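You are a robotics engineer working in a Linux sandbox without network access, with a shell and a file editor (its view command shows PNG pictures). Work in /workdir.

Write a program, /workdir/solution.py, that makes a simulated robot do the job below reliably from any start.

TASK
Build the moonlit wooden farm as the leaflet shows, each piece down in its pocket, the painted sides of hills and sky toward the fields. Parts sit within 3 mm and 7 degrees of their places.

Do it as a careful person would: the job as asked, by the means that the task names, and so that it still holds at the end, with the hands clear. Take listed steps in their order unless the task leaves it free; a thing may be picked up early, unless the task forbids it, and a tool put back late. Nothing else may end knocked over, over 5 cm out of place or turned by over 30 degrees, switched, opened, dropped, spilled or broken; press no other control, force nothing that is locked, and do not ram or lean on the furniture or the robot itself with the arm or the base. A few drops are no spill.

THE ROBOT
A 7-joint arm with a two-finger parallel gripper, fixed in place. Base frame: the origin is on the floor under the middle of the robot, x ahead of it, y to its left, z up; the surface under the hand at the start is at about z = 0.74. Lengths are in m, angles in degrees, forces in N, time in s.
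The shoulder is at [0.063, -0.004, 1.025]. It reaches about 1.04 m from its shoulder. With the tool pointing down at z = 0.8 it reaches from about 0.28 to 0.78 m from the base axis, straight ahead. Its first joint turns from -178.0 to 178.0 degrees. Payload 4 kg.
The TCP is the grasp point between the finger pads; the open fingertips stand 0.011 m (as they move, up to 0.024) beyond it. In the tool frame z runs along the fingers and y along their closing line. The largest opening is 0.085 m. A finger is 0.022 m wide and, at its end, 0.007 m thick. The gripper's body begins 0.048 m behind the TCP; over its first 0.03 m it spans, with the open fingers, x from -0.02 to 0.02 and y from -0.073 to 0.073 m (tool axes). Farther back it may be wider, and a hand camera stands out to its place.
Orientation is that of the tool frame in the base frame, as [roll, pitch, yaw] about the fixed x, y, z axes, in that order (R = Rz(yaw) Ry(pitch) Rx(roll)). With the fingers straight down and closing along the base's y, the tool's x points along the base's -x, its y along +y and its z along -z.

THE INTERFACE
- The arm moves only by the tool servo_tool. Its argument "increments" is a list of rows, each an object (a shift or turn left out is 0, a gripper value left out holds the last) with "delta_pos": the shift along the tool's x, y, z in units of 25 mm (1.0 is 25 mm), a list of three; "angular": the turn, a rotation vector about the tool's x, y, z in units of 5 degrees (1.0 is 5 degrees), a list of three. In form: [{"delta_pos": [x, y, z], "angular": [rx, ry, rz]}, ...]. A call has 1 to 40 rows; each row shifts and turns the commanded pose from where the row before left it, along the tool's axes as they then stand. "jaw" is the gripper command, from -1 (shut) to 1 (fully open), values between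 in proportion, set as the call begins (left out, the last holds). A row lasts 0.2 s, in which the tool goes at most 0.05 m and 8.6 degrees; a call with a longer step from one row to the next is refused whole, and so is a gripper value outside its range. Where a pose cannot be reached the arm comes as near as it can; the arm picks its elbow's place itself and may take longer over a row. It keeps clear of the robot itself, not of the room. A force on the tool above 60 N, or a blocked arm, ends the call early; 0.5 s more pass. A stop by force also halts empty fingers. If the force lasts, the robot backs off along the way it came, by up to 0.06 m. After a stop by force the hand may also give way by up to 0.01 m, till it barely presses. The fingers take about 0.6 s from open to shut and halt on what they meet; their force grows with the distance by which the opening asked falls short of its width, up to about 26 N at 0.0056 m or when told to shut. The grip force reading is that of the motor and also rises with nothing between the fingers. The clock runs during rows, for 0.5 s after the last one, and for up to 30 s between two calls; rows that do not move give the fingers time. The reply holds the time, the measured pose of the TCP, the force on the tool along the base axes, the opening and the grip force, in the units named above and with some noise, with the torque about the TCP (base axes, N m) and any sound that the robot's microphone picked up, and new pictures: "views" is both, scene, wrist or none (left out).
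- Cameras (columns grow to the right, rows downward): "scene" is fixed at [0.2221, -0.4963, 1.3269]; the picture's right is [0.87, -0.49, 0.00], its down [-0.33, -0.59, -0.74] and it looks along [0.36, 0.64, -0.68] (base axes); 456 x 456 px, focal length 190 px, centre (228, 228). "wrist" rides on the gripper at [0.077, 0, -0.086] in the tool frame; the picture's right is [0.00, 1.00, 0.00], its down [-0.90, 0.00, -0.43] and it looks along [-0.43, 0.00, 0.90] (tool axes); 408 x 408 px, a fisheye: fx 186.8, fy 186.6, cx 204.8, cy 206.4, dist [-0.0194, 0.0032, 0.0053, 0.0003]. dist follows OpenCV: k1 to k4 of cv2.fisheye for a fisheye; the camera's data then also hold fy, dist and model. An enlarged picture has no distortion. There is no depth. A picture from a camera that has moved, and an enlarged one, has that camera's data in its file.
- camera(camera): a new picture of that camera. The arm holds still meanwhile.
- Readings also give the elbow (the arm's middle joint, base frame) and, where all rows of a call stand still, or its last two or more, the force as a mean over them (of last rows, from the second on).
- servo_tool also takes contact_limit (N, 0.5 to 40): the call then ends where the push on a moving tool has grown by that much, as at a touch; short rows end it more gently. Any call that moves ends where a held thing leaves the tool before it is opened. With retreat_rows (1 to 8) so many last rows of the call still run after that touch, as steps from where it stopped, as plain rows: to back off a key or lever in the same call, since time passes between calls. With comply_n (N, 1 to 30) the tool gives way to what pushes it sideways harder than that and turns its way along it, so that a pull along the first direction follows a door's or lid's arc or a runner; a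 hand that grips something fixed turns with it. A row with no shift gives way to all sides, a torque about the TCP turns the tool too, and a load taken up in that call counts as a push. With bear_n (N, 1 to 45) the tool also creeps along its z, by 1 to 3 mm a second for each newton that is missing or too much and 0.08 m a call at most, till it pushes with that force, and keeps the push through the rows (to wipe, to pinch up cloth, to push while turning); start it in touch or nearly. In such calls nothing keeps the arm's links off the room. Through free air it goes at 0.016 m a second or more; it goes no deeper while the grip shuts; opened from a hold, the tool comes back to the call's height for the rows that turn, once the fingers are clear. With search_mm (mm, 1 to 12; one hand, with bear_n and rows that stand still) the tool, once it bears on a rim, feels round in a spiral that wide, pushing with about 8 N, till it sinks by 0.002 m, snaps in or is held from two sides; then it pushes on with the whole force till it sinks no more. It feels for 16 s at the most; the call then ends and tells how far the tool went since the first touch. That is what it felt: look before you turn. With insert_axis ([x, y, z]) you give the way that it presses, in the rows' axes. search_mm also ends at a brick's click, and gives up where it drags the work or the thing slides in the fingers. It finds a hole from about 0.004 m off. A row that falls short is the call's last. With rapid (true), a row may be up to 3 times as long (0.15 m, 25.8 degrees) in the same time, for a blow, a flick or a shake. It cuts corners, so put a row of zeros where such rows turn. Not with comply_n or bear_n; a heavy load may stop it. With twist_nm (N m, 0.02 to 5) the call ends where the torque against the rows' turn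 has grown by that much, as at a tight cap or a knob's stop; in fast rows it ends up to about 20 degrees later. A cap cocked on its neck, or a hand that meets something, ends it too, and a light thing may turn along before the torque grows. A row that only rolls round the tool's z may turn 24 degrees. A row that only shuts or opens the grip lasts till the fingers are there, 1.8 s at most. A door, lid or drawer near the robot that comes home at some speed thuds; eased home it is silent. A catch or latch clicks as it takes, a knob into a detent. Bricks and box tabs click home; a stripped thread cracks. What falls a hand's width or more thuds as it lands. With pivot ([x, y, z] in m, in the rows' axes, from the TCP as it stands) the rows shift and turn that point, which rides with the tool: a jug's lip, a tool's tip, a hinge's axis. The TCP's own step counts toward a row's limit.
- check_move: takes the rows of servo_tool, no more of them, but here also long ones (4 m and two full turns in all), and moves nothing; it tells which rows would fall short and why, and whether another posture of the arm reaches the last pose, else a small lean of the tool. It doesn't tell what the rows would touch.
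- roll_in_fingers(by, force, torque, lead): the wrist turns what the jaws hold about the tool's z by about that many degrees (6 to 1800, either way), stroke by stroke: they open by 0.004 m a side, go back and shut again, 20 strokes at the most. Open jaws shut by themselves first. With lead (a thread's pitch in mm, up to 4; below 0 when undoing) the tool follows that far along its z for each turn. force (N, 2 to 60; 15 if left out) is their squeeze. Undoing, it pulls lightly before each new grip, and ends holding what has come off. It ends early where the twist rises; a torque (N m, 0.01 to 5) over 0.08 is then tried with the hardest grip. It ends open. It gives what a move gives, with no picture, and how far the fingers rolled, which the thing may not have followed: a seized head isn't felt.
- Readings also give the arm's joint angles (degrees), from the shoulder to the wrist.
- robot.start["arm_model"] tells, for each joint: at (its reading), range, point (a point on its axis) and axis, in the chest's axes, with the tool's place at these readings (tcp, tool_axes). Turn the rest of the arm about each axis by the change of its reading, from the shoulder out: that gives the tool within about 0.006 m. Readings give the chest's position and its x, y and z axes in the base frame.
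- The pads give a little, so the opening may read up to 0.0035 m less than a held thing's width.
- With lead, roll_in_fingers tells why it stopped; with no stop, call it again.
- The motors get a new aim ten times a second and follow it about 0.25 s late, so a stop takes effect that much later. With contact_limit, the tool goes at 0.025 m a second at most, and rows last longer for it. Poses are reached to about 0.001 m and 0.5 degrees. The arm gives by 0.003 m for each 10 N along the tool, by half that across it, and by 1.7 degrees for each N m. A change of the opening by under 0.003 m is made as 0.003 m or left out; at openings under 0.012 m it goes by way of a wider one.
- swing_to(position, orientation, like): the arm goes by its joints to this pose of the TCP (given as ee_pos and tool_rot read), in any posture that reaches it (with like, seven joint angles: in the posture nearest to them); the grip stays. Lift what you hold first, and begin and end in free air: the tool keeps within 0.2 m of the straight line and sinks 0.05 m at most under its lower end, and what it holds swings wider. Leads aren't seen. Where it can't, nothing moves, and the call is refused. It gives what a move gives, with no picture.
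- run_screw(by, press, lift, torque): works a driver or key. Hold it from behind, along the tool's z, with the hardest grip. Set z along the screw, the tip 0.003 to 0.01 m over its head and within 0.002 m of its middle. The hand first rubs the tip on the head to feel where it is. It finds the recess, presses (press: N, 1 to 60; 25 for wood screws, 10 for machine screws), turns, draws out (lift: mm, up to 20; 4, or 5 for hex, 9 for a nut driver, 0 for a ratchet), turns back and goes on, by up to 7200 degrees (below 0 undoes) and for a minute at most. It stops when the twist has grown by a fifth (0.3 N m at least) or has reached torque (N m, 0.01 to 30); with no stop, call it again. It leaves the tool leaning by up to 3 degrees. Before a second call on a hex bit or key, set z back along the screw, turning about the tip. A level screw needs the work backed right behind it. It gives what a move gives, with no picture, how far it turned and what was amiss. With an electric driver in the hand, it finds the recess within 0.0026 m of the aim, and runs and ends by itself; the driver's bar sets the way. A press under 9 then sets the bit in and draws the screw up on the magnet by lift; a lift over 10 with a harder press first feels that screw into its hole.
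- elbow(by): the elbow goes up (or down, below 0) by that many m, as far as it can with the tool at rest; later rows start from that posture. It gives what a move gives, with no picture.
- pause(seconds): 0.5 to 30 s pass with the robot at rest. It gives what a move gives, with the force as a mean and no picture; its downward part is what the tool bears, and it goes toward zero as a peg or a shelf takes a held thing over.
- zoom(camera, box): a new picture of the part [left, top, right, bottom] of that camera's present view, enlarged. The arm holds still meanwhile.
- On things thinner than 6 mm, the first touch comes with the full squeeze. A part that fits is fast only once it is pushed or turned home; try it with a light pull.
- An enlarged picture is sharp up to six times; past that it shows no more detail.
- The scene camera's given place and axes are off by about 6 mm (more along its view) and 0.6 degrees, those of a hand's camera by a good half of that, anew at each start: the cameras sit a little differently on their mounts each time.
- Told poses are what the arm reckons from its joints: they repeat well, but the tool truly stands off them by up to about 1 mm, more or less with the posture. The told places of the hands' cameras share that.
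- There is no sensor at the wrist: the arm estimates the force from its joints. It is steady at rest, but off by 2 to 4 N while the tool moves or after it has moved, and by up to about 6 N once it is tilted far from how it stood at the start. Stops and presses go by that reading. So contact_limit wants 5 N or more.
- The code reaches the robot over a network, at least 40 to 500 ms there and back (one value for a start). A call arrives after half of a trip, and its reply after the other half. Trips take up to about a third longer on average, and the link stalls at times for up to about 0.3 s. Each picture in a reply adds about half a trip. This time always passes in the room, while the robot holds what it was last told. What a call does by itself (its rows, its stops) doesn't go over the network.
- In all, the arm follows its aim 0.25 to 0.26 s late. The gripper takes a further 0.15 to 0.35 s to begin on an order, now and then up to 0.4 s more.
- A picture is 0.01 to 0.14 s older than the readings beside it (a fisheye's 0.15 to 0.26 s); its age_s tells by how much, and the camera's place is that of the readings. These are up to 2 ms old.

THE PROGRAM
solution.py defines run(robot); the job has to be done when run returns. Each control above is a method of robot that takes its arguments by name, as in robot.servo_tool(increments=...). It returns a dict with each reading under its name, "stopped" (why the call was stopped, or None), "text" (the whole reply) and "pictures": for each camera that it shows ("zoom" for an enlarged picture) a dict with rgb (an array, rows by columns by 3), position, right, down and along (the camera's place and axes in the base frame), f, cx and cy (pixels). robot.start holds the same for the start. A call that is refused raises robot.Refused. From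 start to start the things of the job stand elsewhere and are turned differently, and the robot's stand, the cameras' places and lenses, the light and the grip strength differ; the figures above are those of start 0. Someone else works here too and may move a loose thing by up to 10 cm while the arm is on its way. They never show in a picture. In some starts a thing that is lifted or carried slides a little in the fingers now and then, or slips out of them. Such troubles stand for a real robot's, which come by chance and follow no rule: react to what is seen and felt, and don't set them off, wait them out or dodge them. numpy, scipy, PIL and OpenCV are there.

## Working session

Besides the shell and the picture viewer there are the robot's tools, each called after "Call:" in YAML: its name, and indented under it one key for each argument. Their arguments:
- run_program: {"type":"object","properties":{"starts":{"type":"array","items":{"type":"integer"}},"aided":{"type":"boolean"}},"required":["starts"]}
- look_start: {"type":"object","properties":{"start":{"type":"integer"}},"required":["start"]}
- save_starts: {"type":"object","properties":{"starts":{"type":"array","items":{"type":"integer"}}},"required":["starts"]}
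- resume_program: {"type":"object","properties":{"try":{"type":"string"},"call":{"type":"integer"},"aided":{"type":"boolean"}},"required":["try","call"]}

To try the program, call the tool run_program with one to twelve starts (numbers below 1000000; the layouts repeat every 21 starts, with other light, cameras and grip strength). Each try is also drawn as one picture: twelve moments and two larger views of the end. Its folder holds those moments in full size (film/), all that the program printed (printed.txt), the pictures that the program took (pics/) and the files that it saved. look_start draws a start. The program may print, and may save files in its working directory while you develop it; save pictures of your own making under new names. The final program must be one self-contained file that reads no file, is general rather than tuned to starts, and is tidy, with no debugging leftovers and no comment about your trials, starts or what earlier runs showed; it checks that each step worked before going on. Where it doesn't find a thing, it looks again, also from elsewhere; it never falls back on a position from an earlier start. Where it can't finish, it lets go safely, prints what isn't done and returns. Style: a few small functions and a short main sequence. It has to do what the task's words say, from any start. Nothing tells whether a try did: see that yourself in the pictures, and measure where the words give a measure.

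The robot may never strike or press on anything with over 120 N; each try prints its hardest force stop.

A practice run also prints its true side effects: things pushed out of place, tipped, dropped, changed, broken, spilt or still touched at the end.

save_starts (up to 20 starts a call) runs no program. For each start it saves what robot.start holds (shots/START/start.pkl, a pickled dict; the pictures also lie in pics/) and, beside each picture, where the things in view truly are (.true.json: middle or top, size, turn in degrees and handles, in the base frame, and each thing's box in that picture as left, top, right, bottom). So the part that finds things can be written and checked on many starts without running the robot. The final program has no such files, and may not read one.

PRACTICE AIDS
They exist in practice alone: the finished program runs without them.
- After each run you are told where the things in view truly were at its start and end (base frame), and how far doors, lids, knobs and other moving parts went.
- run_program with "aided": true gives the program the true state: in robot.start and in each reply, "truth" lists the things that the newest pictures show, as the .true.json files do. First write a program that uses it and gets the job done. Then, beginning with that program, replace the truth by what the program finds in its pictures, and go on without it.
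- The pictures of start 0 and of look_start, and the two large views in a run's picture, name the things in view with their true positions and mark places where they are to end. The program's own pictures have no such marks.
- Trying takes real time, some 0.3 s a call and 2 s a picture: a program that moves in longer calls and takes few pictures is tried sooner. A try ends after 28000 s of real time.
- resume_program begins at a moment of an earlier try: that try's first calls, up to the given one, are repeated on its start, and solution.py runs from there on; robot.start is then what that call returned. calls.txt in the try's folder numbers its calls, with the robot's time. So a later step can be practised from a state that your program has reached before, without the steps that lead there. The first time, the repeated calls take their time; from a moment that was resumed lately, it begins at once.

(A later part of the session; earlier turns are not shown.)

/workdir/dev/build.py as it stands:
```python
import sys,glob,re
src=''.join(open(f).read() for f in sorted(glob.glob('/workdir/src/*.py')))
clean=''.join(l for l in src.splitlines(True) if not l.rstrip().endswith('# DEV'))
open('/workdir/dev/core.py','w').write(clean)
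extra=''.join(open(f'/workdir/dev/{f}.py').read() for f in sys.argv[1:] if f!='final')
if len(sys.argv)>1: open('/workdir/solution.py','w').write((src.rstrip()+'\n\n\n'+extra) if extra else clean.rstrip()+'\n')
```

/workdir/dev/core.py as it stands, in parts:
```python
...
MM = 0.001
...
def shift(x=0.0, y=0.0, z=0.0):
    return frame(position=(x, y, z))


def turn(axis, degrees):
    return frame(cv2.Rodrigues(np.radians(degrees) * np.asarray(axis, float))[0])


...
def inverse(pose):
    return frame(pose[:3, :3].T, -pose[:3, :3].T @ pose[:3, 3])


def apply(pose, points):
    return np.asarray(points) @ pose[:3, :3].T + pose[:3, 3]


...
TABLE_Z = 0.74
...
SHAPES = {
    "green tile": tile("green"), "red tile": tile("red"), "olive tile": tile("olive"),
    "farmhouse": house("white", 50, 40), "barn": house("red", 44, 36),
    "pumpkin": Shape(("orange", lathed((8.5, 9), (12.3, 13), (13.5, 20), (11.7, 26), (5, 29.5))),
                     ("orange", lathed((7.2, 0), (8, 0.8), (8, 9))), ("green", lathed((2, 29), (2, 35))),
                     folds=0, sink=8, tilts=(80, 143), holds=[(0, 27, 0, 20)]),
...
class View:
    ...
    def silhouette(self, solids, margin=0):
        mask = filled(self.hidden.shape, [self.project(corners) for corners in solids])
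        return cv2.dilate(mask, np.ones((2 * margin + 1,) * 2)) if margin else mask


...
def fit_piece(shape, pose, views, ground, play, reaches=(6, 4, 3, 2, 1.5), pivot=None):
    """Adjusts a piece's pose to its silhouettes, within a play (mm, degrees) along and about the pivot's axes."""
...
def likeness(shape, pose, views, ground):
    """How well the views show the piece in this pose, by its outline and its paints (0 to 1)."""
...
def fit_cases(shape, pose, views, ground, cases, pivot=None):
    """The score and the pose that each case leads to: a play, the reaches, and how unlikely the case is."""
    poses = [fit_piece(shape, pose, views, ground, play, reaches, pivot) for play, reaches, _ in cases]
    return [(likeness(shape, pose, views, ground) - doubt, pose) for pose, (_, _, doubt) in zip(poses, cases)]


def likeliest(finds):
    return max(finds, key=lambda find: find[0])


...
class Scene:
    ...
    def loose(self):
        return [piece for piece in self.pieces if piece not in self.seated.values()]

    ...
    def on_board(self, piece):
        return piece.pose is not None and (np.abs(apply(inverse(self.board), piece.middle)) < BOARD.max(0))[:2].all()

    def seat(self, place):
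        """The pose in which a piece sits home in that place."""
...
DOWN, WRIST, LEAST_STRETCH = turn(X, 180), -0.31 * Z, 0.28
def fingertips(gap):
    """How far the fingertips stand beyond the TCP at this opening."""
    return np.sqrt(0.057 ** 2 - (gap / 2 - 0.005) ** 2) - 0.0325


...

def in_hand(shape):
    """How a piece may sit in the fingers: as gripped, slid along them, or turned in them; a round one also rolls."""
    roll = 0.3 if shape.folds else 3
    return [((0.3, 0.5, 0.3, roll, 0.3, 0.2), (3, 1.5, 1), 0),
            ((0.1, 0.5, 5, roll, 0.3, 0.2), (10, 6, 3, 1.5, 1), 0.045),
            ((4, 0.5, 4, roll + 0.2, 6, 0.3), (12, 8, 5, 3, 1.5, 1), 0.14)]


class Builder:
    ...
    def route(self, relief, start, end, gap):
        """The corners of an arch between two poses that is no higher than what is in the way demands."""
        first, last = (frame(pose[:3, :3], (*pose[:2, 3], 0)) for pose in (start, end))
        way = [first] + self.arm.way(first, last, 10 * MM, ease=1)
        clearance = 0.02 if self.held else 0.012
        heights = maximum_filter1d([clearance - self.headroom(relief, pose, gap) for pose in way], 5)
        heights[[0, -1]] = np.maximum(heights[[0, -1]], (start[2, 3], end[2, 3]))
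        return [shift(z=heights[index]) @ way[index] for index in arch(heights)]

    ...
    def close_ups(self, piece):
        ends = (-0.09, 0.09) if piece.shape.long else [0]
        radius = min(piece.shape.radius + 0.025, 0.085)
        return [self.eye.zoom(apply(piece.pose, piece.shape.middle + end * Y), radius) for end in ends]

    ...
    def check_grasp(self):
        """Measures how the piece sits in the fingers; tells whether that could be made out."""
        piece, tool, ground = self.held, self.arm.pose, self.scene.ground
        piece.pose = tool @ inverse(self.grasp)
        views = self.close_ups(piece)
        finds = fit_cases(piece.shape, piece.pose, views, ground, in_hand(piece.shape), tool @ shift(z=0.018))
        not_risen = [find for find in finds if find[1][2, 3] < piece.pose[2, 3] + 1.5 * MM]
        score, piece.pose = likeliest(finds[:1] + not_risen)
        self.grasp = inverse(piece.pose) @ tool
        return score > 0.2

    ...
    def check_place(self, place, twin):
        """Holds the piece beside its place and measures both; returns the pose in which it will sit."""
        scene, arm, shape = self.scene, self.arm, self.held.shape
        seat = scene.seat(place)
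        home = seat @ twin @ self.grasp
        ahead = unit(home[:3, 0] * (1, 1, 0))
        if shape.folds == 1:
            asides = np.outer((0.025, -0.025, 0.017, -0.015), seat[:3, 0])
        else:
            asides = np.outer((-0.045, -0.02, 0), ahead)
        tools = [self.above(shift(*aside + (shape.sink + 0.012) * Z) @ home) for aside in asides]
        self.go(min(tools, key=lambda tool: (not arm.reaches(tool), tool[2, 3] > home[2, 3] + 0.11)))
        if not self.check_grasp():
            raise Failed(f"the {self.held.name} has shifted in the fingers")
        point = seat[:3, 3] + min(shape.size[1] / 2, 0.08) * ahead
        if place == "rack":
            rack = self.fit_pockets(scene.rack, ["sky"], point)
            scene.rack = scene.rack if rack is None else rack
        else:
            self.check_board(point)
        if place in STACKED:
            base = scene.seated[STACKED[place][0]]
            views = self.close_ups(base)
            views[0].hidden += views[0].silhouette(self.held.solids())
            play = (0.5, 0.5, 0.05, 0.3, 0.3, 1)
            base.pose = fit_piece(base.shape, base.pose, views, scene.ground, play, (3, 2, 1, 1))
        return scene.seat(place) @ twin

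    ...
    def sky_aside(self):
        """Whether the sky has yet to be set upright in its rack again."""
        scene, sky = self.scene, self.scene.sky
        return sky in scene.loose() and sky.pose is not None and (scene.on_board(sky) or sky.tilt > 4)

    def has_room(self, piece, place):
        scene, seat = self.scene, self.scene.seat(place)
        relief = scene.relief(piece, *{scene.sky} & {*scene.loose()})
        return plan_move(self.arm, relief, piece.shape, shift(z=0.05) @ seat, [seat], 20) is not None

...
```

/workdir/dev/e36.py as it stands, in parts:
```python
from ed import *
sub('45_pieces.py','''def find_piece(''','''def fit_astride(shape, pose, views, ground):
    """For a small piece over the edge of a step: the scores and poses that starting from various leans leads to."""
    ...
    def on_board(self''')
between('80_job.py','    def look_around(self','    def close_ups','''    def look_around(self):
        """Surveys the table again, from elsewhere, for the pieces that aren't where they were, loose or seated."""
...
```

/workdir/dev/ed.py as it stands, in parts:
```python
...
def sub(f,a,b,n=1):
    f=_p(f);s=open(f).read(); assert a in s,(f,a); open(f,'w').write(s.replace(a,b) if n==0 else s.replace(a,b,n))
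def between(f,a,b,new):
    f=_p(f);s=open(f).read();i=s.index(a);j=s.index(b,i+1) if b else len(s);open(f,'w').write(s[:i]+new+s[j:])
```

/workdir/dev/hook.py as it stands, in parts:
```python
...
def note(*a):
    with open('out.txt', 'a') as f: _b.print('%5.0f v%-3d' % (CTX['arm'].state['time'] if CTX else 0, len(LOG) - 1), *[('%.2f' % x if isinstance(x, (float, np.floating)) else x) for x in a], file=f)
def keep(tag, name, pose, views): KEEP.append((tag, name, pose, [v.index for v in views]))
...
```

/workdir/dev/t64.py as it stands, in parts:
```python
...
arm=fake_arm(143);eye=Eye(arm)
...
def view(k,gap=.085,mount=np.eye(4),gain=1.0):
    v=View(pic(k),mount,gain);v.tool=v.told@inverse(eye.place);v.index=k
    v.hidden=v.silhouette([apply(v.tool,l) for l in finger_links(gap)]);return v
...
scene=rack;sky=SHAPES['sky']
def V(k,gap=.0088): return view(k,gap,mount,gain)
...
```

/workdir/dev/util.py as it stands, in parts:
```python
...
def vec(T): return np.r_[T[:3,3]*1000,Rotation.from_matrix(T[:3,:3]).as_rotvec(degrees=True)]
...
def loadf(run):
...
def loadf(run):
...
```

View /tmp/a.png

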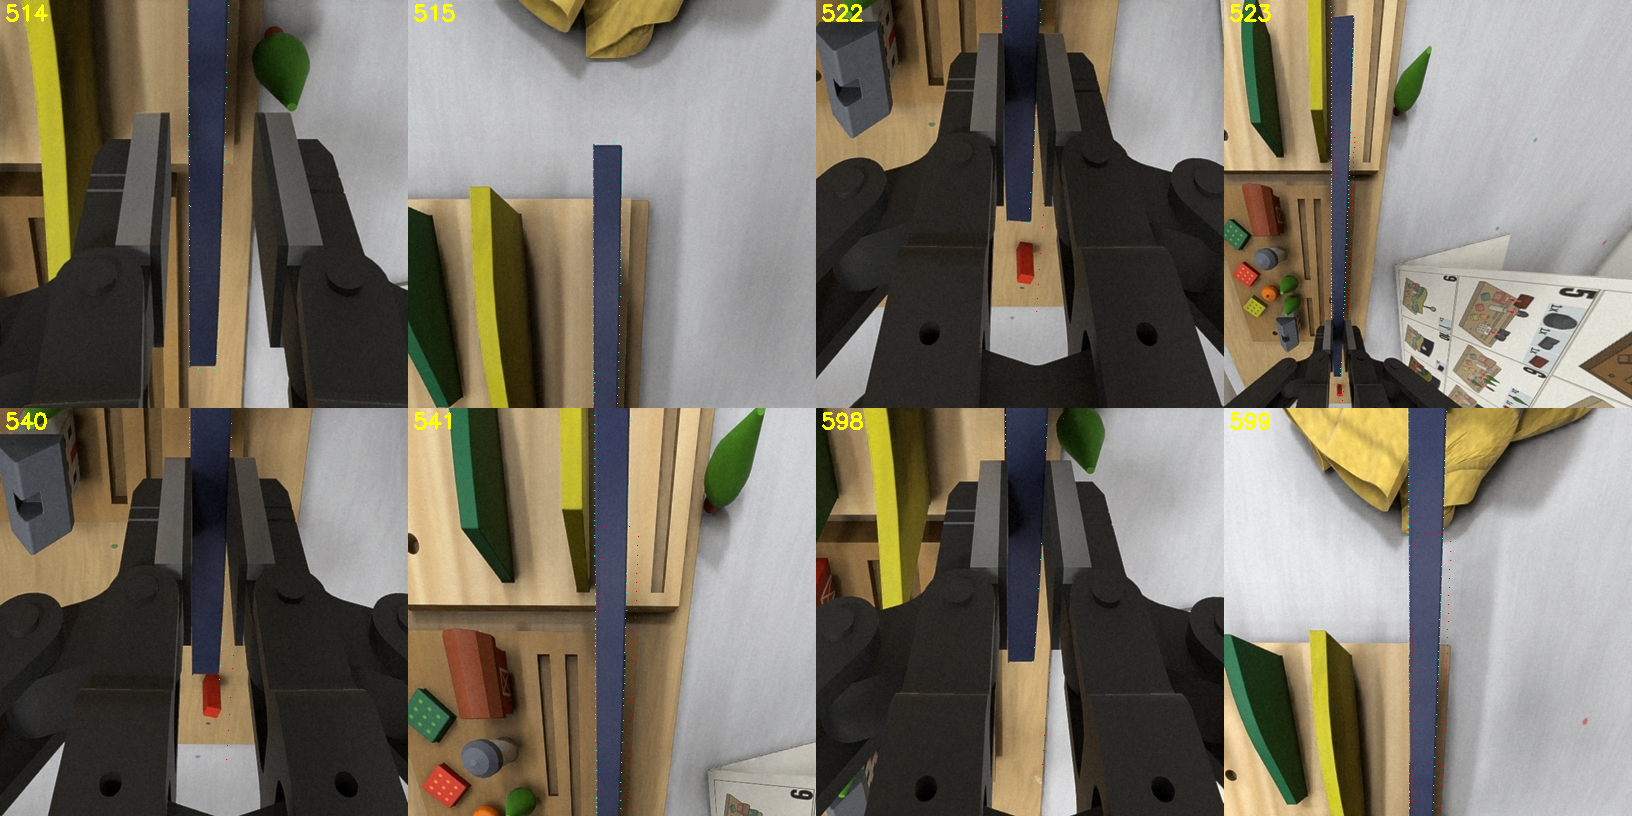

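```bash
cd /workdir; cat dev/dry.py; cat src/47_scene.py
```

```text
"""Kinematic dry run with ideal perception: reports rows that are out of reach."""
from util import *
import core,traceback
class Robot:
    class Refused(Exception): pass
    def __init__(s,k):
        s.start=pickle.load(open(f'/workdir/shots/{k}/start.pkl','rb'));s.st={a:b for a,b in s.start.items() if a!='pictures'};s.st.update(stopped=None,text='')
        s.arm=Arm(s);s.pose=s.arm.pose;s.rows=0;s.width=0;s.bad=[];s.tag=''
    def reply(s):
        s.st=dict(s.st,ee_pos=s.pose[:3,3].copy(),tool_rot=Rotation.from_matrix(s.pose[:3,:3]).as_euler('xyz',degrees=True))
        s.st['joint angles']=[0,0,0,0,0,0,s.arm.twist(s.pose)];return s.st
    def servo_tool(s,increments,jaw=None,**k):
        worst=0;least=1
        for r in increments:
            s.pose=s.pose@shift(*np.array(r['delta_pos'])*.025)@turn(r['angular'],5);s.rows+=1
            least=min(least,s.arm.stretch(s.pose));worst=max(worst,np.linalg.norm(apply(s.pose,WRIST)-s.arm.hinges[1]))
        if worst>REACH: s.bad.append((s.tag,[f.name for f in traceback.extract_stack()[:-3] if f.name not in('go','<module>','main','fill','advance','bring')][-2:],round((worst-REACH)*1000)))
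        if least<.272: s.bad.append((s.tag,'near',[f.name for f in traceback.extract_stack()[:-3] if f.name not in('go','<module>','main','fill','advance','bring')][-2:],round(least*1000)))
        if jaw is not None: s.st['finger_gap']=s.width if jaw==-1 else .0425*(jaw+1)
        return s.reply()
    def swing_to(s,position,orientation,like):
        s.pose=frame(Rotation.from_euler('xyz',orientation,degrees=True).as_matrix(),position);return s.reply()
REACH=.733
def ideal(k):
    robot=Robot(k);b=Builder.__new__(Builder);b.arm=Arm(robot);b.eye=Eye(b.arm);b.held=None
    B=b.arm.board=true_board(k);sc=b.scene=Scene.__new__(Scene);sc.board=B;sc.seated={}
    sc.mat=apply(B,box((-180,148),(-408,408),(-29,-20.3)));sc.leaflet=apply(B@shift(.205,-.14,-.029)@turn(Z,-7),LEAFLET)
    sc.rack=B@shift(.028,.28,-.0063);sc.pieces=[Piece(n) for n in sorted([*SHAPES,'tree','tree'],key=lambda n:-SHAPES[n].radius)];sc.sky=sc.pieces[0];sc.move_board(B)
    for x in truth(k):
        if x['name'] not in NAMES: continue
        p=[p for p in sc.pieces if p.name==NAMES[x['name']] and p.pose is None][0]
        if x['tilt']<30:
            p.pose=shift(*x['centre'])@turn(Z,x['yaw']+90)@shift(*-p.shape.middle)
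    runs=[r.split('/')[-2] for r in sorted(glob.glob('/workdir/runs/02[1-9]_*/log.pkl')) if int(r.split('start')[-1].split('/')[0])%21==k]
    if runs:
        r,st=runs[-1].split('_start');sc=b.scene=offline(r,int(st)).scene;b.arm.board=sc.board
    for p in sc.pieces:
        if p.pose is None: p.pose=next(b.free_spots(p))
    b.close_ups=lambda p:[types.SimpleNamespace(hidden=0,silhouette=lambda s:0)]
    b.fit_pockets=lambda plank,*a:plank
    sc.search=sc.face_sky=lambda *a:None
    pick=b.pick
    def pk(p,plan,v): robot.width=plan.width;robot.tag=p.name;pick(p,plan,v)
    b.pick=pk;drag=b.push
    def dg(tool,way):
        robot.width=0;drag(tool,way);p=min(sc.loose(),key=lambda p:np.linalg.norm(p.middle-tool[:3,3]));p.pose=shift(*way*(.7 if p.shape.folds else .3))@p.pose;print('drag',end=' ')
    b.push=dg
    return b,robot
core.fit_piece=lambda shape,pose,*a:pose
core.likeness=lambda *a:.9
core.fit_resting=lambda shape,pose,*a:(.9,pose)
def main(k):
    b,robot=ideal(k);t=time.time();n=Counter();adv=b.advance
    def ad(place):
        n[place]+=1
        try: adv(place)
        except Failed as e: print('   ',e);raise
    b.advance=ad
    for place in STEPS: robot.tag=place;b.fill(place)
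    print(k,'rows',robot.rows,'%.0fs'%(time.time()-t),{a:c for a,c in n.items() if c>1},'missing',[p for p in STEPS if p not in b.scene.seated],*robot.bad,flush=True)
if __name__=='__main__':
    for k in sys.argv[1:]: main(int(k))
# ---------------------------------------------------------------- what stands where

def kind(place):
    return "tree" if place.endswith("tree") else place


class Piece:
    def __init__(self, name):
        self.name, self.shape, self.pose = name, SHAPES[name], None

    def solids(self):
        return [] if self.pose is None else [apply(self.pose, corners) for _, corners in self.shape.solids]

    @property
    def middle(self):
        return apply(self.pose, self.shape.middle)

    @property
    def top(self):
        return apply(self.pose, self.shape.points)[:, 2].max()

    @property
    def tilt(self):
        return angle(Z, self.pose[:3, 2])

    def resolve(self, upward, views):
        """Picks one of the poses that have the same outline.

        A round piece gets a level y axis; a block has its top that way, unless a tile's dots say otherwise.
        """
        if self.shape.folds == 0 and self.pose[2, 2] < 0.999:
            self.pose = self.pose @ turn(Z, np.degrees(np.arctan2(-self.pose[2, 1], -self.pose[2, 0])))
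        if self.shape.folds == 4:
            dotted = views if self.name.endswith("tile") else []
            ends = (self.pose, self.pose @ about(self.shape.middle, turn(X, 180)))
            self.pose = max(ends, key=lambda pose: pose[:3, 2] @ (2 * Z + unit(upward)) + 50 * dots(pose, dotted))


class Scene:
    """The board, its surroundings and the pieces, as far as they have been seen.

    The rack's frame has the sky's slot where the board's frame has it; that slot is the place called "rack".
    """

    def __init__(self, board, views):
        self.board, self.mat, self.leaflet = board, find_mat(views, board), find_leaflet(views, board)
        self.pieces = [Piece(name) for name in sorted([*SHAPES, "tree", "tree"], key=lambda name: -SHAPES[name].radius)]
        self.sky, self.rack, self.seated = self.pieces[0], None, {}
        front = apply(inverse(board), self.mat)[:, 0].min() / MM - 40
        self.table = apply(board, box((front, front + 650), (-600, 600), (-29, 20)))
        self.move_board(board)
        self.search(views, self.sky)
        if self.sky.pose is None:
            raise Failed("the sky is not in sight")
        x, y, _ = apply(inverse(board), self.sky.middle)
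        self.rack = board @ shift(x - POCKETS["sky"][0] * MM, y, RACK_TOP - BOARD_TOP)
        self.sky.pose = None
        self.move_board(board)

    def move_board(self, board):
        """Notes where the board is now, with all that sits in it."""
        for piece in self.seated.values():
            piece.pose = board @ inverse(self.board) @ piece.pose
        self.board = board
        self.ground = Relief([self.mat, apply(board, BOARD)] + ([] if self.rack is None else [apply(self.rack, RACK)]))

    def empty_pockets(self):
        return [place for place in POCKETS if place not in self.seated]

    def loose(self):
        return [piece for piece in self.pieces if piece not in self.seated.values()]

    def uppermost(self, place):
        """Whether a piece sits in this place with no other on it."""
        return place in self.seated and all(STACKED[upper][0] != place for upper in STACKED if upper in self.seated)

    def undo(self, place):
        """Takes a place for empty again, and with a top-heavy piece those that stand close behind it."""
        for undone in TOP_HEAVY[TOP_HEAVY.index(place):] if place in TOP_HEAVY else [place]:
            self.seated.pop(undone, None)

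    def on_board(self, piece):
        return piece.pose is not None and (np.abs(apply(inverse(self.board), piece.middle)) < BOARD.max(0))[:2].all()

    def seat(self, place):
        """The pose in which a piece sits home in that place."""
        if place in STACKED:
            return self.seated[STACKED[place][0]].pose @ shift(z=STACKED[place][1] * MM)
        if place == "rack":
            return self.rack @ shift(POCKETS["sky"][0] * MM, 0, -RACK_DEPTH)
        x, y, *size = POCKETS[place]
        return self.board @ shift(x * MM, y * MM, -SHAPES[kind(place)].sink) @ turn(Z, sum(size[2:]))

    def relief(self, *without):
        solids = [solid for piece in self.pieces if piece not in without for solid in piece.solids()]
        return Relief([self.leaflet] + solids, self.ground)

    def search(self, views, piece, enough=0.7, before=None, least=0.35):
        """Looks for a piece in the views; one that lies is taken to have fallen outward, unless it was seen before."""
        known = [self.leaflet] + [solid for other in self.pieces if other is not piece for solid in other.solids()]
        taken = [view.silhouette(known, margin=2) + 1 - view.silhouette([self.table]) for view in views]
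        finds = [find_piece(piece.shape, views, taken, self.ground, enough)]
        if before is not None:
            score, pose = fit_resting(piece.shape, before, views, self.ground, 10)
            finds.append((score - 0.1, pose))
        finds += fit_astride(piece.shape, likeliest(finds)[1], views, self.ground)
        score, pose = likeliest(finds)
        piece.pose = pose if score > least else None
        if score > least:
            piece.resolve(piece.middle - self.board[:3, 3] if before is None else before[:3, 2], views)
            if piece is self.sky:
                self.face_sky(views)
        piece.score = score; keep('find', piece.name, pose, views)  # DEV
        if score < 0.55: note('  find', piece.name, score, None if pose is None else (vec(inverse(self.board) @ pose)[:3], round(angle(Z, pose[:3, 2]))))  # DEV

    def face_sky(self, views):
        """Takes the side with the stars for the sky's front or, where none show, the side toward the fields."""
        sides = (self.sky.pose, self.sky.pose @ turn(Z, 180))
        note("  stars", *[stars(pose, views) for pose in sides])  # DEV
        self.sky.pose = max(sides, key=lambda pose: stars(pose, views) + 25 * pose[:3, 0] @ self.board[:3, 0])

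    def search_lost(self, views):
        for piece in self.pieces:
            if piece.pose is None:
                self.search(views, piece)

    def misses(self, views, piece):
        """Whether the views fail to show a piece where it was."""
        return likeness(piece.shape, piece.pose, showing(views, piece.shape, piece.pose), self.ground) < 0.25

    def search_moved(self, views):
        """Looks for the loose pieces that no longer show where they were."""
        for piece in self.loose():
            before = piece.pose
            if before is not None and self.misses(views, piece):
                self.search(views, piece, least=0.5)
                piece.pose = before if piece.pose is None else piece.pose
                note("  gone", piece.name, apart(before, piece.pose)[0] * 1000)  # DEV
```

```bash
cd /workdir && cp -r src src_031 && cd dev && cat > t67.py <<'E'
from t64 import *
def lengthwise(shape, pose, views):
    def gain(moved):
        solids = [apply(moved, corners) for corners in shape.body]
        return sum((view.paints[shape.paint] - 0.5)[view.silhouette(solids) > view.hidden].sum() for view in views)
    return max((pose @ shift(y=along * MM) for along in range(-60, 61, 4)), key=gain)
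def check(shape,p,vs,tool,ground):
    piv=tool@shift(z=.018)
    f=fit_cases(shape,p,vs,ground,in_hand(shape),piv)
    q=lengthwise(shape,f[1][1],vs);d=(inverse(f[1][1])@q)[1,3]*1000
    g=fit_cases(shape,q,vs,ground,in_hand(shape),piv) if abs(d)>7 else []
    return f,d,g
if sys.argv[1]=='143':
    g0=shift(0,0,.127)@turn(Z,90)@DOWN@shift(0,0,.012-fingertips(.009))
    for ks in ((522,523),(540,541),(560,561),(585,586),(598,599),(644,645),(739,740)):
        vs=[V(k) for k in ks];tool=vs[0].tool;piv=tool@shift(z=.018)
        f,d,g=check(sky,tool@inverse(g0),vs,tool,scene.ground)
        print(ks,np.array([x[0] for x in f]),round(d),np.array([x[0] for x in g]),vec(inverse(piv)@likeliest(f+g)[1]@g0@shift(z=.018)))
else:
    C=Counter()
    for r in sorted(glob.glob(f'/workdir/runs/{sys.argv[1]}_*/log.pkl')):
        r=r.split('/')[-2];W,D_=loadf(r)
        for tag,name,pose,idx in D_['keep']:
            if tag=='held0' and SHAPES[name].folds==1:
                vs=W[idx];f,d,g=check(SHAPES[name],pose,vs,vs[0].tool,scene.ground);C[name,round(d)]+=1
                if g: print(r,name,idx,np.array([x[0] for x in f]),round(d),np.array([x[0] for x in g]),vec(inverse(likeliest(f)[1])@likeliest(g)[1]),flush=True)
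    print(sorted(C.items()))
E
export OMP_NUM_THREADS=1; python3 t67.py 143; (python3 t67.py '02[1267]' > /tmp/o1 &  python3 t67.py '0[23][80]' > /tmp/o2; wait); cat /tmp/o1 /tmp/o2 | cut -c1-600
```

```text
(522, 523) [0.33 0.66 0.51] 40 [0.75 0.72 0.64] [39.9  -1.64 13.46  0.39 -0.04  0.08]
(540, 541) [0.22 0.53 0.31] 36 [0.44 0.85 0.54] [36.03 -1.24 20.87  0.35  0.25 -0.26]
(560, 561) [0.   0.49 0.22] 8 [0.57 0.51 0.44] [  7.99  -3.58 -16.73  -0.07   0.33  -1.17]
(585, 586) [0.44 0.53 0.31] 44 [0.37 0.85 0.63] [43.92 -1.12 24.39  0.35 -0.25 -0.29]
(598, 599) [0.3  0.45 0.5 ] 32 [0.37 0.44 0.41] [ 1.94 -1.88 10.85  0.54  3.35  0.13]
(644, 645) [0.48 0.44 0.54] 20 [0.4  0.33 0.37] [ 2.14 -1.98 10.31  0.75  5.82 -0.07]
(739, 740) [0.22 0.5  0.36] 32 [0.42 0.72 0.57] [31.99 -1.46 12.82 -0.05  0.12 -0.09]
[(('narrow hill', -4), 7), (('narrow hill', 0), 48), (('olive hill', 0), 50), (('olive hill', 4), 1), (('sky', 0), 109), (('wide hill', 0), 50)]
028_start119 sky [253, 254] [0.43 0.57 0.48] -8 [0.69 0.58 0.6 ] [-0.03 -7.54  0.03  0.12 -0.01 -0.07]
[(('narrow hill', -4), 6), (('narrow hill', 0), 23), (('olive hill', 0), 24), (('olive hill', 4), 1), (('sky', -8), 1), (('sky', 0), 62), (('sky', 4), 5), (('wide hill', 0), 25)]
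```

```bash
cd /workdir/dev && cat > e46.py <<'E'
from ed import *
sub('45_pieces.py','''def likeliest(finds):''','''def slide(shape, pose, views):
    """How far along its length a panel has to be shifted to cover the most of its paint."""
    def gain(along):
        solids = [apply(pose, corners + along * Y) for corners in shape.body]
        return sum((view.paints[shape.paint] - 0.5)[view.silhouette(solids) > view.hidden].sum() for view in views)

    return max(sorted(np.arange(-60, 61, 4) * MM, key=abs), key=gain)


def likeliest(finds):''')
between('80_job.py','''        piece.pose = tool @ inverse(self.grasp)
        views = self.close_ups(piece)''','''        self.grasp = inverse(piece.pose) @ tool''','''        piece.pose, pivot = tool @ inverse(self.grasp), tool @ shift(z=0.018)
        for _ in range(3):
            views = self.close_ups(piece)
            finds = fit_cases(piece.shape, piece.pose, views, ground, in_hand(piece.shape), pivot)
            before = piece.pose  # DEV
            not_risen = [find for find in finds if find[1][2, 3] < piece.pose[2, 3] + 1.5 * MM]
            score, piece.pose = likeliest(finds[:1] + not_risen)
            note("  inhand", *[f[0] for f in finds], ["", "SLID", "FREE"][[f[1] is piece.pose for f in finds].index(True)], "foot", tool[:3, :3].T @ (piece.pose - before)[:3, 3] * 1000, "rot", vec(inverse(tool) @ piece.pose @ inverse(before) @ tool)[3:], "gap", self.arm.gap * 1000); keep("held0", piece.name, before, views); keep("held", piece.name, piece.pose, views)  # DEV
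            along = slide(piece.shape, piece.pose, views) if piece.shape.folds == 1 else 0
            if abs(along) < 6 * MM:
                break
            note("  LENGTHWISE", along * 1000)  # DEV
            piece.pose = fit_piece(piece.shape, piece.pose @ shift(y=along), views, ground, *DRAGGED, pivot)
''')
sub('80_job.py','''

def in_hand(shape):''','''
# The play and the reaches for a panel that has been dragged lengthwise through the fingers.
DRAGGED = (8, 0.5, 8, 0.3, 1, 0.2), (12, 8, 5, 3, 1.5)


def in_hand(shape):''')
E
cat ed.py; python3 e46.py && python3 build.py && grep -n -A22 "def check_grasp" core.py | cut -c1-130
cat > t68.py <<'E'
from t64 import *
g0=shift(0,0,.127)@turn(Z,90)@DOWN@shift(0,0,.012-fingertips(.009))
b=Builder.__new__(Builder);b.scene=scene;b.held=scene.sky
for chain in (0,1):
  b.grasp=g0
  for ks in ((522,523),(540,541),(560,561),(585,586),(598,599),(644,645),(739,740)):
    vs=[V(k) for k in ks];tool=vs[0].tool;piv=tool@shift(z=.018)
    b.arm=types.SimpleNamespace(pose=tool);b.close_ups=lambda p:vs
    if not chain: b.grasp=g0
    t=time.time();ok=b.check_grasp();print(ks,ok,'%.2f'%likeness(sky,b.held.pose,vs,scene.ground),vec(inverse(piv)@b.held.pose@g0@shift(z=.018)),'%.1fs'%(time.time()-t))
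E
OMP_NUM_THREADS=1 python3 t68.py
```

```text
def _p(f): return '/workdir/src/'+f+('' if f.endswith('.py') else '.py')
def sub(f,a,b,n=1):
    f=_p(f);s=open(f).read(); assert a in s,(f,a); open(f,'w').write(s.replace(a,b) if n==0 else s.replace(a,b,n))
def between(f,a,b,new):
    f=_p(f);s=open(f).read();i=s.index(a);j=s.index(b,i+1) if b else len(s);open(f,'w').write(s[:i]+new+s[j:])
1338:    def check_grasp(self):
1339-        """Measures how the piece sits in the fingers; tells whether that could be made out."""
1340-        piece, tool, ground = self.held, self.arm.pose, self.scene.ground
1341-        piece.pose, pivot = tool @ inverse(self.grasp), tool @ shift(z=0.018)
1342-        for _ in range(3):
1343-            views = self.close_ups(piece)
1344-            finds = fit_cases(piece.shape, piece.pose, views, ground, in_hand(piece.shape), pivot)
1345-            not_risen = [find for find in finds if find[1][2, 3] < piece.pose[2, 3] + 1.5 * MM]
1346-            score, piece.pose = likeliest(finds[:1] + not_risen)
1347-            along = slide(piece.shape, piece.pose, views) if piece.shape.folds == 1 else 0
1348-            if abs(along) < 6 * MM:
1349-                break
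1350-            piece.pose = fit_piece(piece.shape, piece.pose @ shift(y=along), views, ground, *DRAGGED, pivot)
1351-        self.grasp = inverse(piece.pose) @ tool
1352-        return score > 0.2
1353-
1354-    def fit_pockets(self, plank, empty, point, radius=0.07):
1355-        """The pose of the board or the rack by the rims of the empty pockets around a point, or None."""
1356-        view = self.eye.zoom(point, radius)
1357-        view.hidden += view.silhouette([solid for piece in self.scene.pieces for solid in piece.solids()], margin=2)
1358-        pose, _, share = fit_board([view], plank, self.eye.mount, (4, 2, 1, 1), SLIDING, FIXED, empty)
1359-        return pose if share > (0.4 if apart(plank, pose)[0] < 1.5 * MM else 0.6) else None
1360-
(522, 523) True 0.78 [38.55 -1.63 13.56  0.45  0.91  0.05] 0.2s
(540, 541) True 0.88 [39.26 -1.28 19.66  0.42 -0.02 -0.29] 0.3s
(560, 561) True 0.57 [ 10.77  -3.35 -15.86   0.16   2.89  -1.46] 0.3s
(585, 586) True 0.88 [38.08 -1.2  21.32  0.4  -1.15 -0.24] 0.2s
(598, 599) True 0.89 [46.22 -1.46 17.12  0.43  1.68 -0.07] 0.2s
(644, 645) True 0.87 [30.18 -1.74 14.21  0.79  4.24 -0.15] 0.3s
(739, 740) True 0.89 [43.77 -1.45 18.06  0.48 -0.36 -0.1 ] 0.3s
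(522, 523) True 0.78 [38.55 -1.63 13.56  0.45  0.91  0.05] 0.2s
(540, 541) True 0.89 [35.89 -1.23 20.42  0.41  0.61 -0.3 ] 0.2s
(560, 561) True 0.62 [ 15.83  -3.9  -15.21   0.96   2.53  -1.33] 0.3s
(585, 586) True 0.89 [45.04 -1.27 21.26  0.35 -1.81 -0.24] 0.3s
(598, 599) True 0.90 [57.65 -1.57 15.12  0.48 -0.63 -0.01] 0.2s
(644, 645) True 0.85 [57.79 -1.74 14.64  0.78 -0.24 -0.08] 0.1s
(739, 740) True 0.88 [42.94 -1.53 16.68  0.51 -0.52 -0.08] 0.2s
```

```bash
cd /workdir/dev && export OMP_NUM_THREADS=1 && cp core.py /tmp/core_before.py && (python3 dry.py 0 1 2 3 4 5 6 7 8 9 10 > /tmp/d1 2>&1 & python3 dry.py 11 12 13 14 15 16 17 18 19 20 > /tmp/d2 2>&1; wait); cat /tmp/d1 /tmp/d2 | cut -c1-220
cat > e47.py <<'E'
from ed import *
sub('80_job.py','clearance = 0.02 if self.held else 0.012','clearance = 0.012 if not self.held else 0.02 if self.held.shape.small else 0.03')
sub('80_job.py','''            asides = np.outer((0.025, -0.025, 0.017, -0.015), seat[:3, 0])
''','''            asides = np.outer((0.025, -0.025, 0.017, -0.015), seat[:3, 0]) + 0.012 * Z
''')
between('80_job.py','''        """Whether the sky has yet to be set upright in its rack again."""''','''    def has_room''','''        """Whether the sky has to go back into its rack, because it is on the board or leans on something."""
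        scene, sky = self.scene, self.scene.sky
        if sky not in scene.loose() or sky.pose is None:
            return False
        return scene.on_board(sky) or sky.tilt > 4 and sky.top > TABLE_Z + 0.06

''')
E
python3 e47.py && python3 build.py
```

```text
Traceback (most recent call last):
  File "/workdir/dev/dry.py", line 62, in <module>
    for k in sys.argv[1:]: main(int(k))
                           ~~~~^^^^^^^^
  File "/workdir/dev/dry.py", line 59, in main
    for place in STEPS: robot.tag=place;b.fill(place)
                                        ~~~~~~^^^^^^^
  File "/workdir/dev/core.py", line 1652, in fill
    if trouble := self.attempt(self.advance, place):
                  ~~~~~~~~~~~~^^^^^^^^^^^^^^^^^^^^^
  File "/workdir/dev/core.py", line 1628, in attempt
    step(*arguments)
    ~~~~^^^^^^^^^^^^
  File "/workdir/dev/dry.py", line 56, in ad
    try: adv(place)
         ~~~^^^^^^^
  File "/workdir/dev/core.py", line 1622, in advance
    elif self.bring(piece, place, self.arm.twist(piece.pose @ plans[piece].grasp) if plans[piece] else 0):
         ~~~~~~~~~~^^^^^^^^^^^^^^^^^^^^^^^^^^^^^^^^^^^^^^^^^^^^^^^^^^^^^^^^^^^^^^^^^^^^^^^^^^^^^^^^^^^^^^
  File "/workdir/dev/core.py", line 1594, in bring
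    self.insert(place, inverse(self.scene.seat(place)) @ plan.target)
    ~~~~~~~~~~~^^^^^^^^^^^^^^^^^^^^^^^^^^^^^^^^^^^^^^^^^^^^^^^^^^^^^^
  File "/workdir/dev/core.py", line 1494, in insert
    seat = self.check_place(place, twin)
  File "/workdir/dev/core.py", line 1387, in check_place
    if not self.check_grasp():
           ~~~~~~~~~~~~~~~~^^
  File "/workdir/dev/core.py", line 1347, in check_grasp
    along = slide(piece.shape, piece.pose, views) if piece.shape.folds == 1 else 0
            ~~~~~^^^^^^^^^^^^^^^^^^^^^^^^^^^^^^^^
  File "/workdir/dev/core.py", line 558, in slide
    return max(sorted(np.arange(-60, 61, 4) * MM, key=abs), key=gain)
  File "/workdir/dev/core.py", line 556, in gain
    return sum((view.paints[shape.paint] - 0.5)[view.silhouette(solids) > view.hidden].sum() for view in views)
  File "/workdir/dev/core.py", line 556, in <genexpr>
    return sum((view.paints[shape.paint] - 0.5)[view.silhouette(solids) > view.hidden].sum() for view in views)
                ^^^^^^^^^^^
AttributeError: 'types.SimpleNamespace' object has no attribute 'paints'
Traceback (most recent call last):
  File "/workdir/dev/dry.py", line 62, in <module>
    for k in sys.argv[1:]: main(int(k))
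                           ~~~~^^^^^^^^
  File "/workdir/dev/dry.py", line 59, in main
    for place in STEPS: robot.tag=place;b.fill(place)
                                        ~~~~~~^^^^^^^
  File "/workdir/dev/core.py", line 1652, in fill
    if trouble := self.attempt(self.advance, place):
                  ~~~~~~~~~~~~^^^^^^^^^^^^^^^^^^^^^
  File "/workdir/dev/core.py", line 1628, in attempt
    step(*arguments)
    ~~~~^^^^^^^^^^^^
  File "/workdir/dev/dry.py", line 56, in ad
    try: adv(place)
         ~~~^^^^^^^
  File "/workdir/dev/core.py", line 1622, in advance
    elif self.bring(piece, place, self.arm.twist(piece.pose @ plans[piece].grasp) if plans[piece] else 0):
         ~~~~~~~~~~^^^^^^^^^^^^^^^^^^^^^^^^^^^^^^^^^^^^^^^^^^^^^^^^^^^^^^^^^^^^^^^^^^^^^^^^^^^^^^^^^^^^^^
  File "/workdir/dev/core.py", line 1603, in bring
    self.bring(self.scene.sky, "olive hill")
    ~~~~~~~~~~^^^^^^^^^^^^^^^^^^^^^^^^^^^^^^
  File "/workdir/dev/core.py", line 1594, in bring
    self.insert(place, inverse(self.scene.seat(place)) @ plan.target)
    ~~~~~~~~~~~^^^^^^^^^^^^^^^^^^^^^^^^^^^^^^^^^^^^^^^^^^^^^^^^^^^^^^
  File "/workdir/dev/core.py", line 1494, in insert
    seat = self.check_place(place, twin)
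  File "/workdir/dev/core.py", line 1387, in check_place
    if not self.check_grasp():
           ~~~~~~~~~~~~~~~~^^
  File "/workdir/dev/core.py", line 1347, in check_grasp
    along = slide(piece.shape, piece.pose, views) if piece.shape.folds == 1 else 0
            ~~~~~^^^^^^^^^^^^^^^^^^^^^^^^^^^^^^^^
  File "/workdir/dev/core.py", line 558, in slide
    return max(sorted(np.arange(-60, 61, 4) * MM, key=abs), key=gain)
  File "/workdir/dev/core.py", line 556, in gain
    return sum((view.paints[shape.paint] - 0.5)[view.silhouette(solids) > view.hidden].sum() for view in views)
  File "/workdir/dev/core.py", line 556, in <genexpr>
    return sum((view.paints[shape.paint] - 0.5)[view.silhouette(solids) > view.hidden].sum() for view in views)
                ^^^^^^^^^^^
AttributeError: 'types.SimpleNamespace' object has no attribute 'paints'
```

```bash
cd /workdir/dev && export OMP_NUM_THREADS=1 && (python3 dry.py 0 1 2 3 4 5 6 7 8 9 10 > /tmp/d3 2>&1 & python3 dry.py 11 12 13 14 15 16 17 18 19 20 > /tmp/d4 2>&1; wait); cat /tmp/d3 /tmp/d4 | cut -c1-220
```

```text
Traceback (most recent call last):
  File "/workdir/dev/dry.py", line 62, in <module>
    for k in sys.argv[1:]: main(int(k))
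                           ~~~~^^^^^^^^
  File "/workdir/dev/dry.py", line 59, in main
    for place in STEPS: robot.tag=place;b.fill(place)
                                        ~~~~~~^^^^^^^
  File "/workdir/dev/core.py", line 1654, in fill
    if trouble := self.attempt(self.advance, place):
                  ~~~~~~~~~~~~^^^^^^^^^^^^^^^^^^^^^
  File "/workdir/dev/core.py", line 1630, in attempt
    step(*arguments)
    ~~~~^^^^^^^^^^^^
  File "/workdir/dev/dry.py", line 56, in ad
    try: adv(place)
         ~~~^^^^^^^
  File "/workdir/dev/core.py", line 1624, in advance
    elif self.bring(piece, place, self.arm.twist(piece.pose @ plans[piece].grasp) if plans[piece] else 0):
         ~~~~~~~~~~^^^^^^^^^^^^^^^^^^^^^^^^^^^^^^^^^^^^^^^^^^^^^^^^^^^^^^^^^^^^^^^^^^^^^^^^^^^^^^^^^^^^^^
  File "/workdir/dev/core.py", line 1596, in bring
    self.insert(place, inverse(self.scene.seat(place)) @ plan.target)
    ~~~~~~~~~~~^^^^^^^^^^^^^^^^^^^^^^^^^^^^^^^^^^^^^^^^^^^^^^^^^^^^^^
  File "/workdir/dev/core.py", line 1494, in insert
    seat = self.check_place(place, twin)
  File "/workdir/dev/core.py", line 1387, in check_place
    if not self.check_grasp():
           ~~~~~~~~~~~~~~~~^^
  File "/workdir/dev/core.py", line 1347, in check_grasp
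    along = slide(piece.shape, piece.pose, views) if piece.shape.folds == 1 else 0
            ~~~~~^^^^^^^^^^^^^^^^^^^^^^^^^^^^^^^^
  File "/workdir/dev/core.py", line 558, in slide
    return max(sorted(np.arange(-60, 61, 4) * MM, key=abs), key=gain)
  File "/workdir/dev/core.py", line 556, in gain
    return sum((view.paints[shape.paint] - 0.5)[view.silhouette(solids) > view.hidden].sum() for view in views)
  File "/workdir/dev/core.py", line 556, in <genexpr>
    return sum((view.paints[shape.paint] - 0.5)[view.silhouette(solids) > view.hidden].sum() for view in views)
                ^^^^^^^^^^^
AttributeError: 'types.SimpleNamespace' object has no attribute 'paints'
Traceback (most recent call last):
  File "/workdir/dev/dry.py", line 62, in <module>
    for k in sys.argv[1:]: main(int(k))
                           ~~~~^^^^^^^^
  File "/workdir/dev/dry.py", line 59, in main
    for place in STEPS: robot.tag=place;b.fill(place)
                                        ~~~~~~^^^^^^^
  File "/workdir/dev/core.py", line 1654, in fill
    if trouble := self.attempt(self.advance, place):
                  ~~~~~~~~~~~~^^^^^^^^^^^^^^^^^^^^^
  File "/workdir/dev/core.py", line 1630, in attempt
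    step(*arguments)
    ~~~~^^^^^^^^^^^^
  File "/workdir/dev/dry.py", line 56, in ad
    try: adv(place)
         ~~~^^^^^^^
  File "/workdir/dev/core.py", line 1624, in advance
    elif self.bring(piece, place, self.arm.twist(piece.pose @ plans[piece].grasp) if plans[piece] else 0):
         ~~~~~~~~~~^^^^^^^^^^^^^^^^^^^^^^^^^^^^^^^^^^^^^^^^^^^^^^^^^^^^^^^^^^^^^^^^^^^^^^^^^^^^^^^^^^^^^^
  File "/workdir/dev/core.py", line 1605, in bring
    self.bring(self.scene.sky, "olive hill")
    ~~~~~~~~~~^^^^^^^^^^^^^^^^^^^^^^^^^^^^^^
  File "/workdir/dev/core.py", line 1596, in bring
    self.insert(place, inverse(self.scene.seat(place)) @ plan.target)
    ~~~~~~~~~~~^^^^^^^^^^^^^^^^^^^^^^^^^^^^^^^^^^^^^^^^^^^^^^^^^^^^^^
  File "/workdir/dev/core.py", line 1494, in insert
    seat = self.check_place(place, twin)
  File "/workdir/dev/core.py", line 1387, in check_place
    if not self.check_grasp():
           ~~~~~~~~~~~~~~~~^^
  File "/workdir/dev/core.py", line 1347, in check_grasp
    along = slide(piece.shape, piece.pose, views) if piece.shape.folds == 1 else 0
            ~~~~~^^^^^^^^^^^^^^^^^^^^^^^^^^^^^^^^
  File "/workdir/dev/core.py", line 558, in slide
    return max(sorted(np.arange(-60, 61, 4) * MM, key=abs), key=gain)
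  File "/workdir/dev/core.py", line 556, in gain
    return sum((view.paints[shape.paint] - 0.5)[view.silhouette(solids) > view.hidden].sum() for view in views)
  File "/workdir/dev/core.py", line 556, in <genexpr>
    return sum((view.paints[shape.paint] - 0.5)[view.silhouette(solids) > view.hidden].sum() for view in views)
                ^^^^^^^^^^^
AttributeError: 'types.SimpleNamespace' object has no attribute 'paints'
```

```bash
cd /workdir/dev && export OMP_NUM_THREADS=1 && sed -i 's/^core.likeness=lambda \*a:.9/core.likeness=lambda *a:.9\ncore.slide=lambda *a:0/' dry.py && (python3 dry.py 0 1 2 3 4 5 6 7 8 9 10 > /tmp/d3 2>&1 & python3 dry.py 11 12 13 14 15 16 17 18 19 20 > /tmp/d4 2>&1; wait); cat /tmp/d3 /tmp/d4 | cut -c1-260 | tail -40
```

```text
0 rows 3064 36s {'farmhouse roof': 2, 'barn roof': 2, 'chimney': 3} missing []
1 rows 3554 74s {'green tile': 2, 'red tile': 2, 'silo': 3, 'middle tree': 2, 'right tree': 3} missing [] ('sky', ['insert', 'release'], 4) ('sky', ['check_seat', 'look_at'], 2) ('sky', ['pk', 'pick'], 3) ('sky', ['pk', 'pick'], 2)
2 rows 2897 21s {'right tree': 3} missing []
3 rows 2587 18s {} missing []
4 rows 2824 21s {'right tree': 3} missing []
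5 rows 2527 17s {} missing []
6 rows 2524 21s {} missing [] ('narrow hill', ['inspect', 'look_at'], 3) ('moon', ['pk', 'pick'], 3) ('moon', ['pk', 'pick'], 2) ('sky', ['pk', 'pick'], 8) ('sky', ['pk', 'pick'], 7) ('sky', ['pk', 'pick'], 3) ('sky', ['insert', 'check_place'], 2) ('sky', ['in
7 rows 2621 20s {} missing []
8 rows 3088 38s {'dome': 2, 'right tree': 2, 'chimney': 2} missing [] ('sky', ['insert', 'release'], 1)
9 rows 3054 43s {'barn roof': 2, 'right tree': 2, 'chimney': 2} missing []
10 rows 2925 39s {'right tree': 2, 'chimney': 2} missing []
11 rows 2894 52s {'right tree': 2, 'chimney': 2} missing [] ('olive hill', ['pk', 'pick'], 0)
12 rows 2895 54s {'green tile': 2, 'red tile': 2} missing []
13 rows 2565 16s {} missing []
14 rows 2781 27s {'silo': 2, 'right tree': 2} missing []
15 rows 2804 22s {'right tree': 3} missing []
drag 16 rows 2982 56s {'green tile': 2, 'red tile': 2, 'olive tile': 2} missing [] ('sky', ['pk', 'pick'], 1) ('sky', ['insert', 'release'], 3)
17 rows 2563 20s {} missing []
18 rows 2565 16s {} missing []
19 rows 2765 25s {'pumpkin': 3} missing []
20 rows 2929 39s {'right tree': 2, 'chimney': 2} missing []
```

```bash
cd /workdir/dev && export OMP_NUM_THREADS=1 && grep -E "^6 " /tmp/d3 && cp /tmp/core_before.py core.py && (python3 dry.py 1 8 > /tmp/d1 2>&1 & python3 dry.py 6 11 16 > /tmp/d2 2>&1; wait); python3 build.py; cat /tmp/d1 /tmp/d2
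```

```text
6 rows 2524 21s {} missing [] ('narrow hill', ['inspect', 'look_at'], 3) ('moon', ['pk', 'pick'], 3) ('moon', ['pk', 'pick'], 2) ('sky', ['pk', 'pick'], 8) ('sky', ['pk', 'pick'], 7) ('sky', ['pk', 'pick'], 3) ('sky', ['insert', 'check_place'], 2) ('sky', ['insert', 'check_place'], 2)
1 rows 3534 80s {'green tile': 2, 'red tile': 2, 'silo': 3, 'middle tree': 2, 'right tree': 3} missing [] ('sky', ['insert', 'release'], 4) ('sky', ['check_seat', 'look_at'], 2) ('sky', ['pk', 'pick'], 3) ('sky', ['pk', 'pick'], 2)
8 rows 3071 41s {'dome': 2, 'right tree': 2, 'chimney': 2} missing [] ('sky', ['insert', 'release'], 1)
6 rows 2508 23s {} missing [] ('narrow hill', ['inspect', 'look_at'], 3) ('moon', ['pk', 'pick'], 3) ('moon', ['pk', 'pick'], 2) ('sky', ['pk', 'pick'], 8) ('sky', ['pk', 'pick'], 7) ('sky', ['pk', 'pick'], 3) ('sky', ['insert', 'check_place'], 1)
11 rows 2877 50s {'right tree': 2, 'chimney': 2} missing [] ('olive hill', ['pk', 'pick'], 0)
drag 16 rows 2964 60s {'green tile': 2, 'red tile': 2, 'olive tile': 2} missing [] ('sky', ['pk', 'pick'], 1) ('sky', ['insert', 'release'], 3)
```

```bash
cd /workdir && python3 dev/build.py final && python3 -m py_compile solution.py && awk 'length>120' solution.py | wc -l && diff solution_final_031.py solution.py; cp solution.py solution_final_032.py; md5sum solution.py; df -h /workdir | tail -1
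```

```text
0
551a552,560
> def slide(shape, pose, views):
>     """How far along its length a panel has to be shifted to cover the most of its paint."""
>     def gain(along):
>         solids = [apply(pose, corners + along * Y) for corners in shape.body]
>         return sum((view.paints[shape.paint] - 0.5)[view.silhouette(solids) > view.hidden].sum() for view in views)
> 
>     return max(sorted(np.arange(-60, 61, 4) * MM, key=abs), key=gain)
> 
> 
1190a1200,1202
> # The play and the reaches for a panel that has been dragged lengthwise through the fingers.
> DRAGGED = (8, 0.5, 8, 0.3, 1, 0.2), (12, 8, 5, 3, 1.5)
> 
1226c1238
<         clearance = 0.02 if self.held else 0.012
---
>         clearance = 0.012 if not self.held else 0.02 if self.held.shape.small else 0.03
1329,1333c1341,1350
<         piece.pose = tool @ inverse(self.grasp)
<         views = self.close_ups(piece)
<         finds = fit_cases(piece.shape, piece.pose, views, ground, in_hand(piece.shape), tool @ shift(z=0.018))
<         not_risen = [find for find in finds if find[1][2, 3] < piece.pose[2, 3] + 1.5 * MM]
<         score, piece.pose = likeliest(finds[:1] + not_risen)
---
>         piece.pose, pivot = tool @ inverse(self.grasp), tool @ shift(z=0.018)
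>         for _ in range(3):
>             views = self.close_ups(piece)
>             finds = fit_cases(piece.shape, piece.pose, views, ground, in_hand(piece.shape), pivot)
>             not_risen = [find for find in finds if find[1][2, 3] < piece.pose[2, 3] + 1.5 * MM]
>             score, piece.pose = likeliest(finds[:1] + not_risen)
>             along = slide(piece.shape, piece.pose, views) if piece.shape.folds == 1 else 0
>             if abs(along) < 6 * MM:
>                 break
>             piece.pose = fit_piece(piece.shape, piece.pose @ shift(y=along), views, ground, *DRAGGED, pivot)
1365c1382
<             asides = np.outer((0.025, -0.025, 0.017, -0.015), seat[:3, 0])
---
>             asides = np.outer((0.025, -0.025, 0.017, -0.015), seat[:3, 0]) + 0.012 * Z
1562c1579
<         """Whether the sky has yet to be set upright in its rack again."""
---
>         """Whether the sky has to go back into its rack, because it is on the board or leans on something."""
1564c1581,1583
<         return sky in scene.loose() and sky.pose is not None and (scene.on_board(sky) or sky.tilt > 4)
---
>         if sky not in scene.loose() or sky.pose is None:
>             return False
>         return scene.on_board(sky) or sky.tilt > 4 and sky.top > TABLE_Z + 0.06
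ffb84ec676192916f3e474e44d5b0838  solution.py
/dev/vda        252G  7.6G   74G  10% /
```

```bash
cd /workdir && md5sum solution.py solution_final_032.py && ls runs | tail -3
```

```text
ffb84ec676192916f3e474e44d5b0838  solution.py
ffb84ec676192916f3e474e44d5b0838  solution_final_032.py
031_start148
031_start149
031_start150
```

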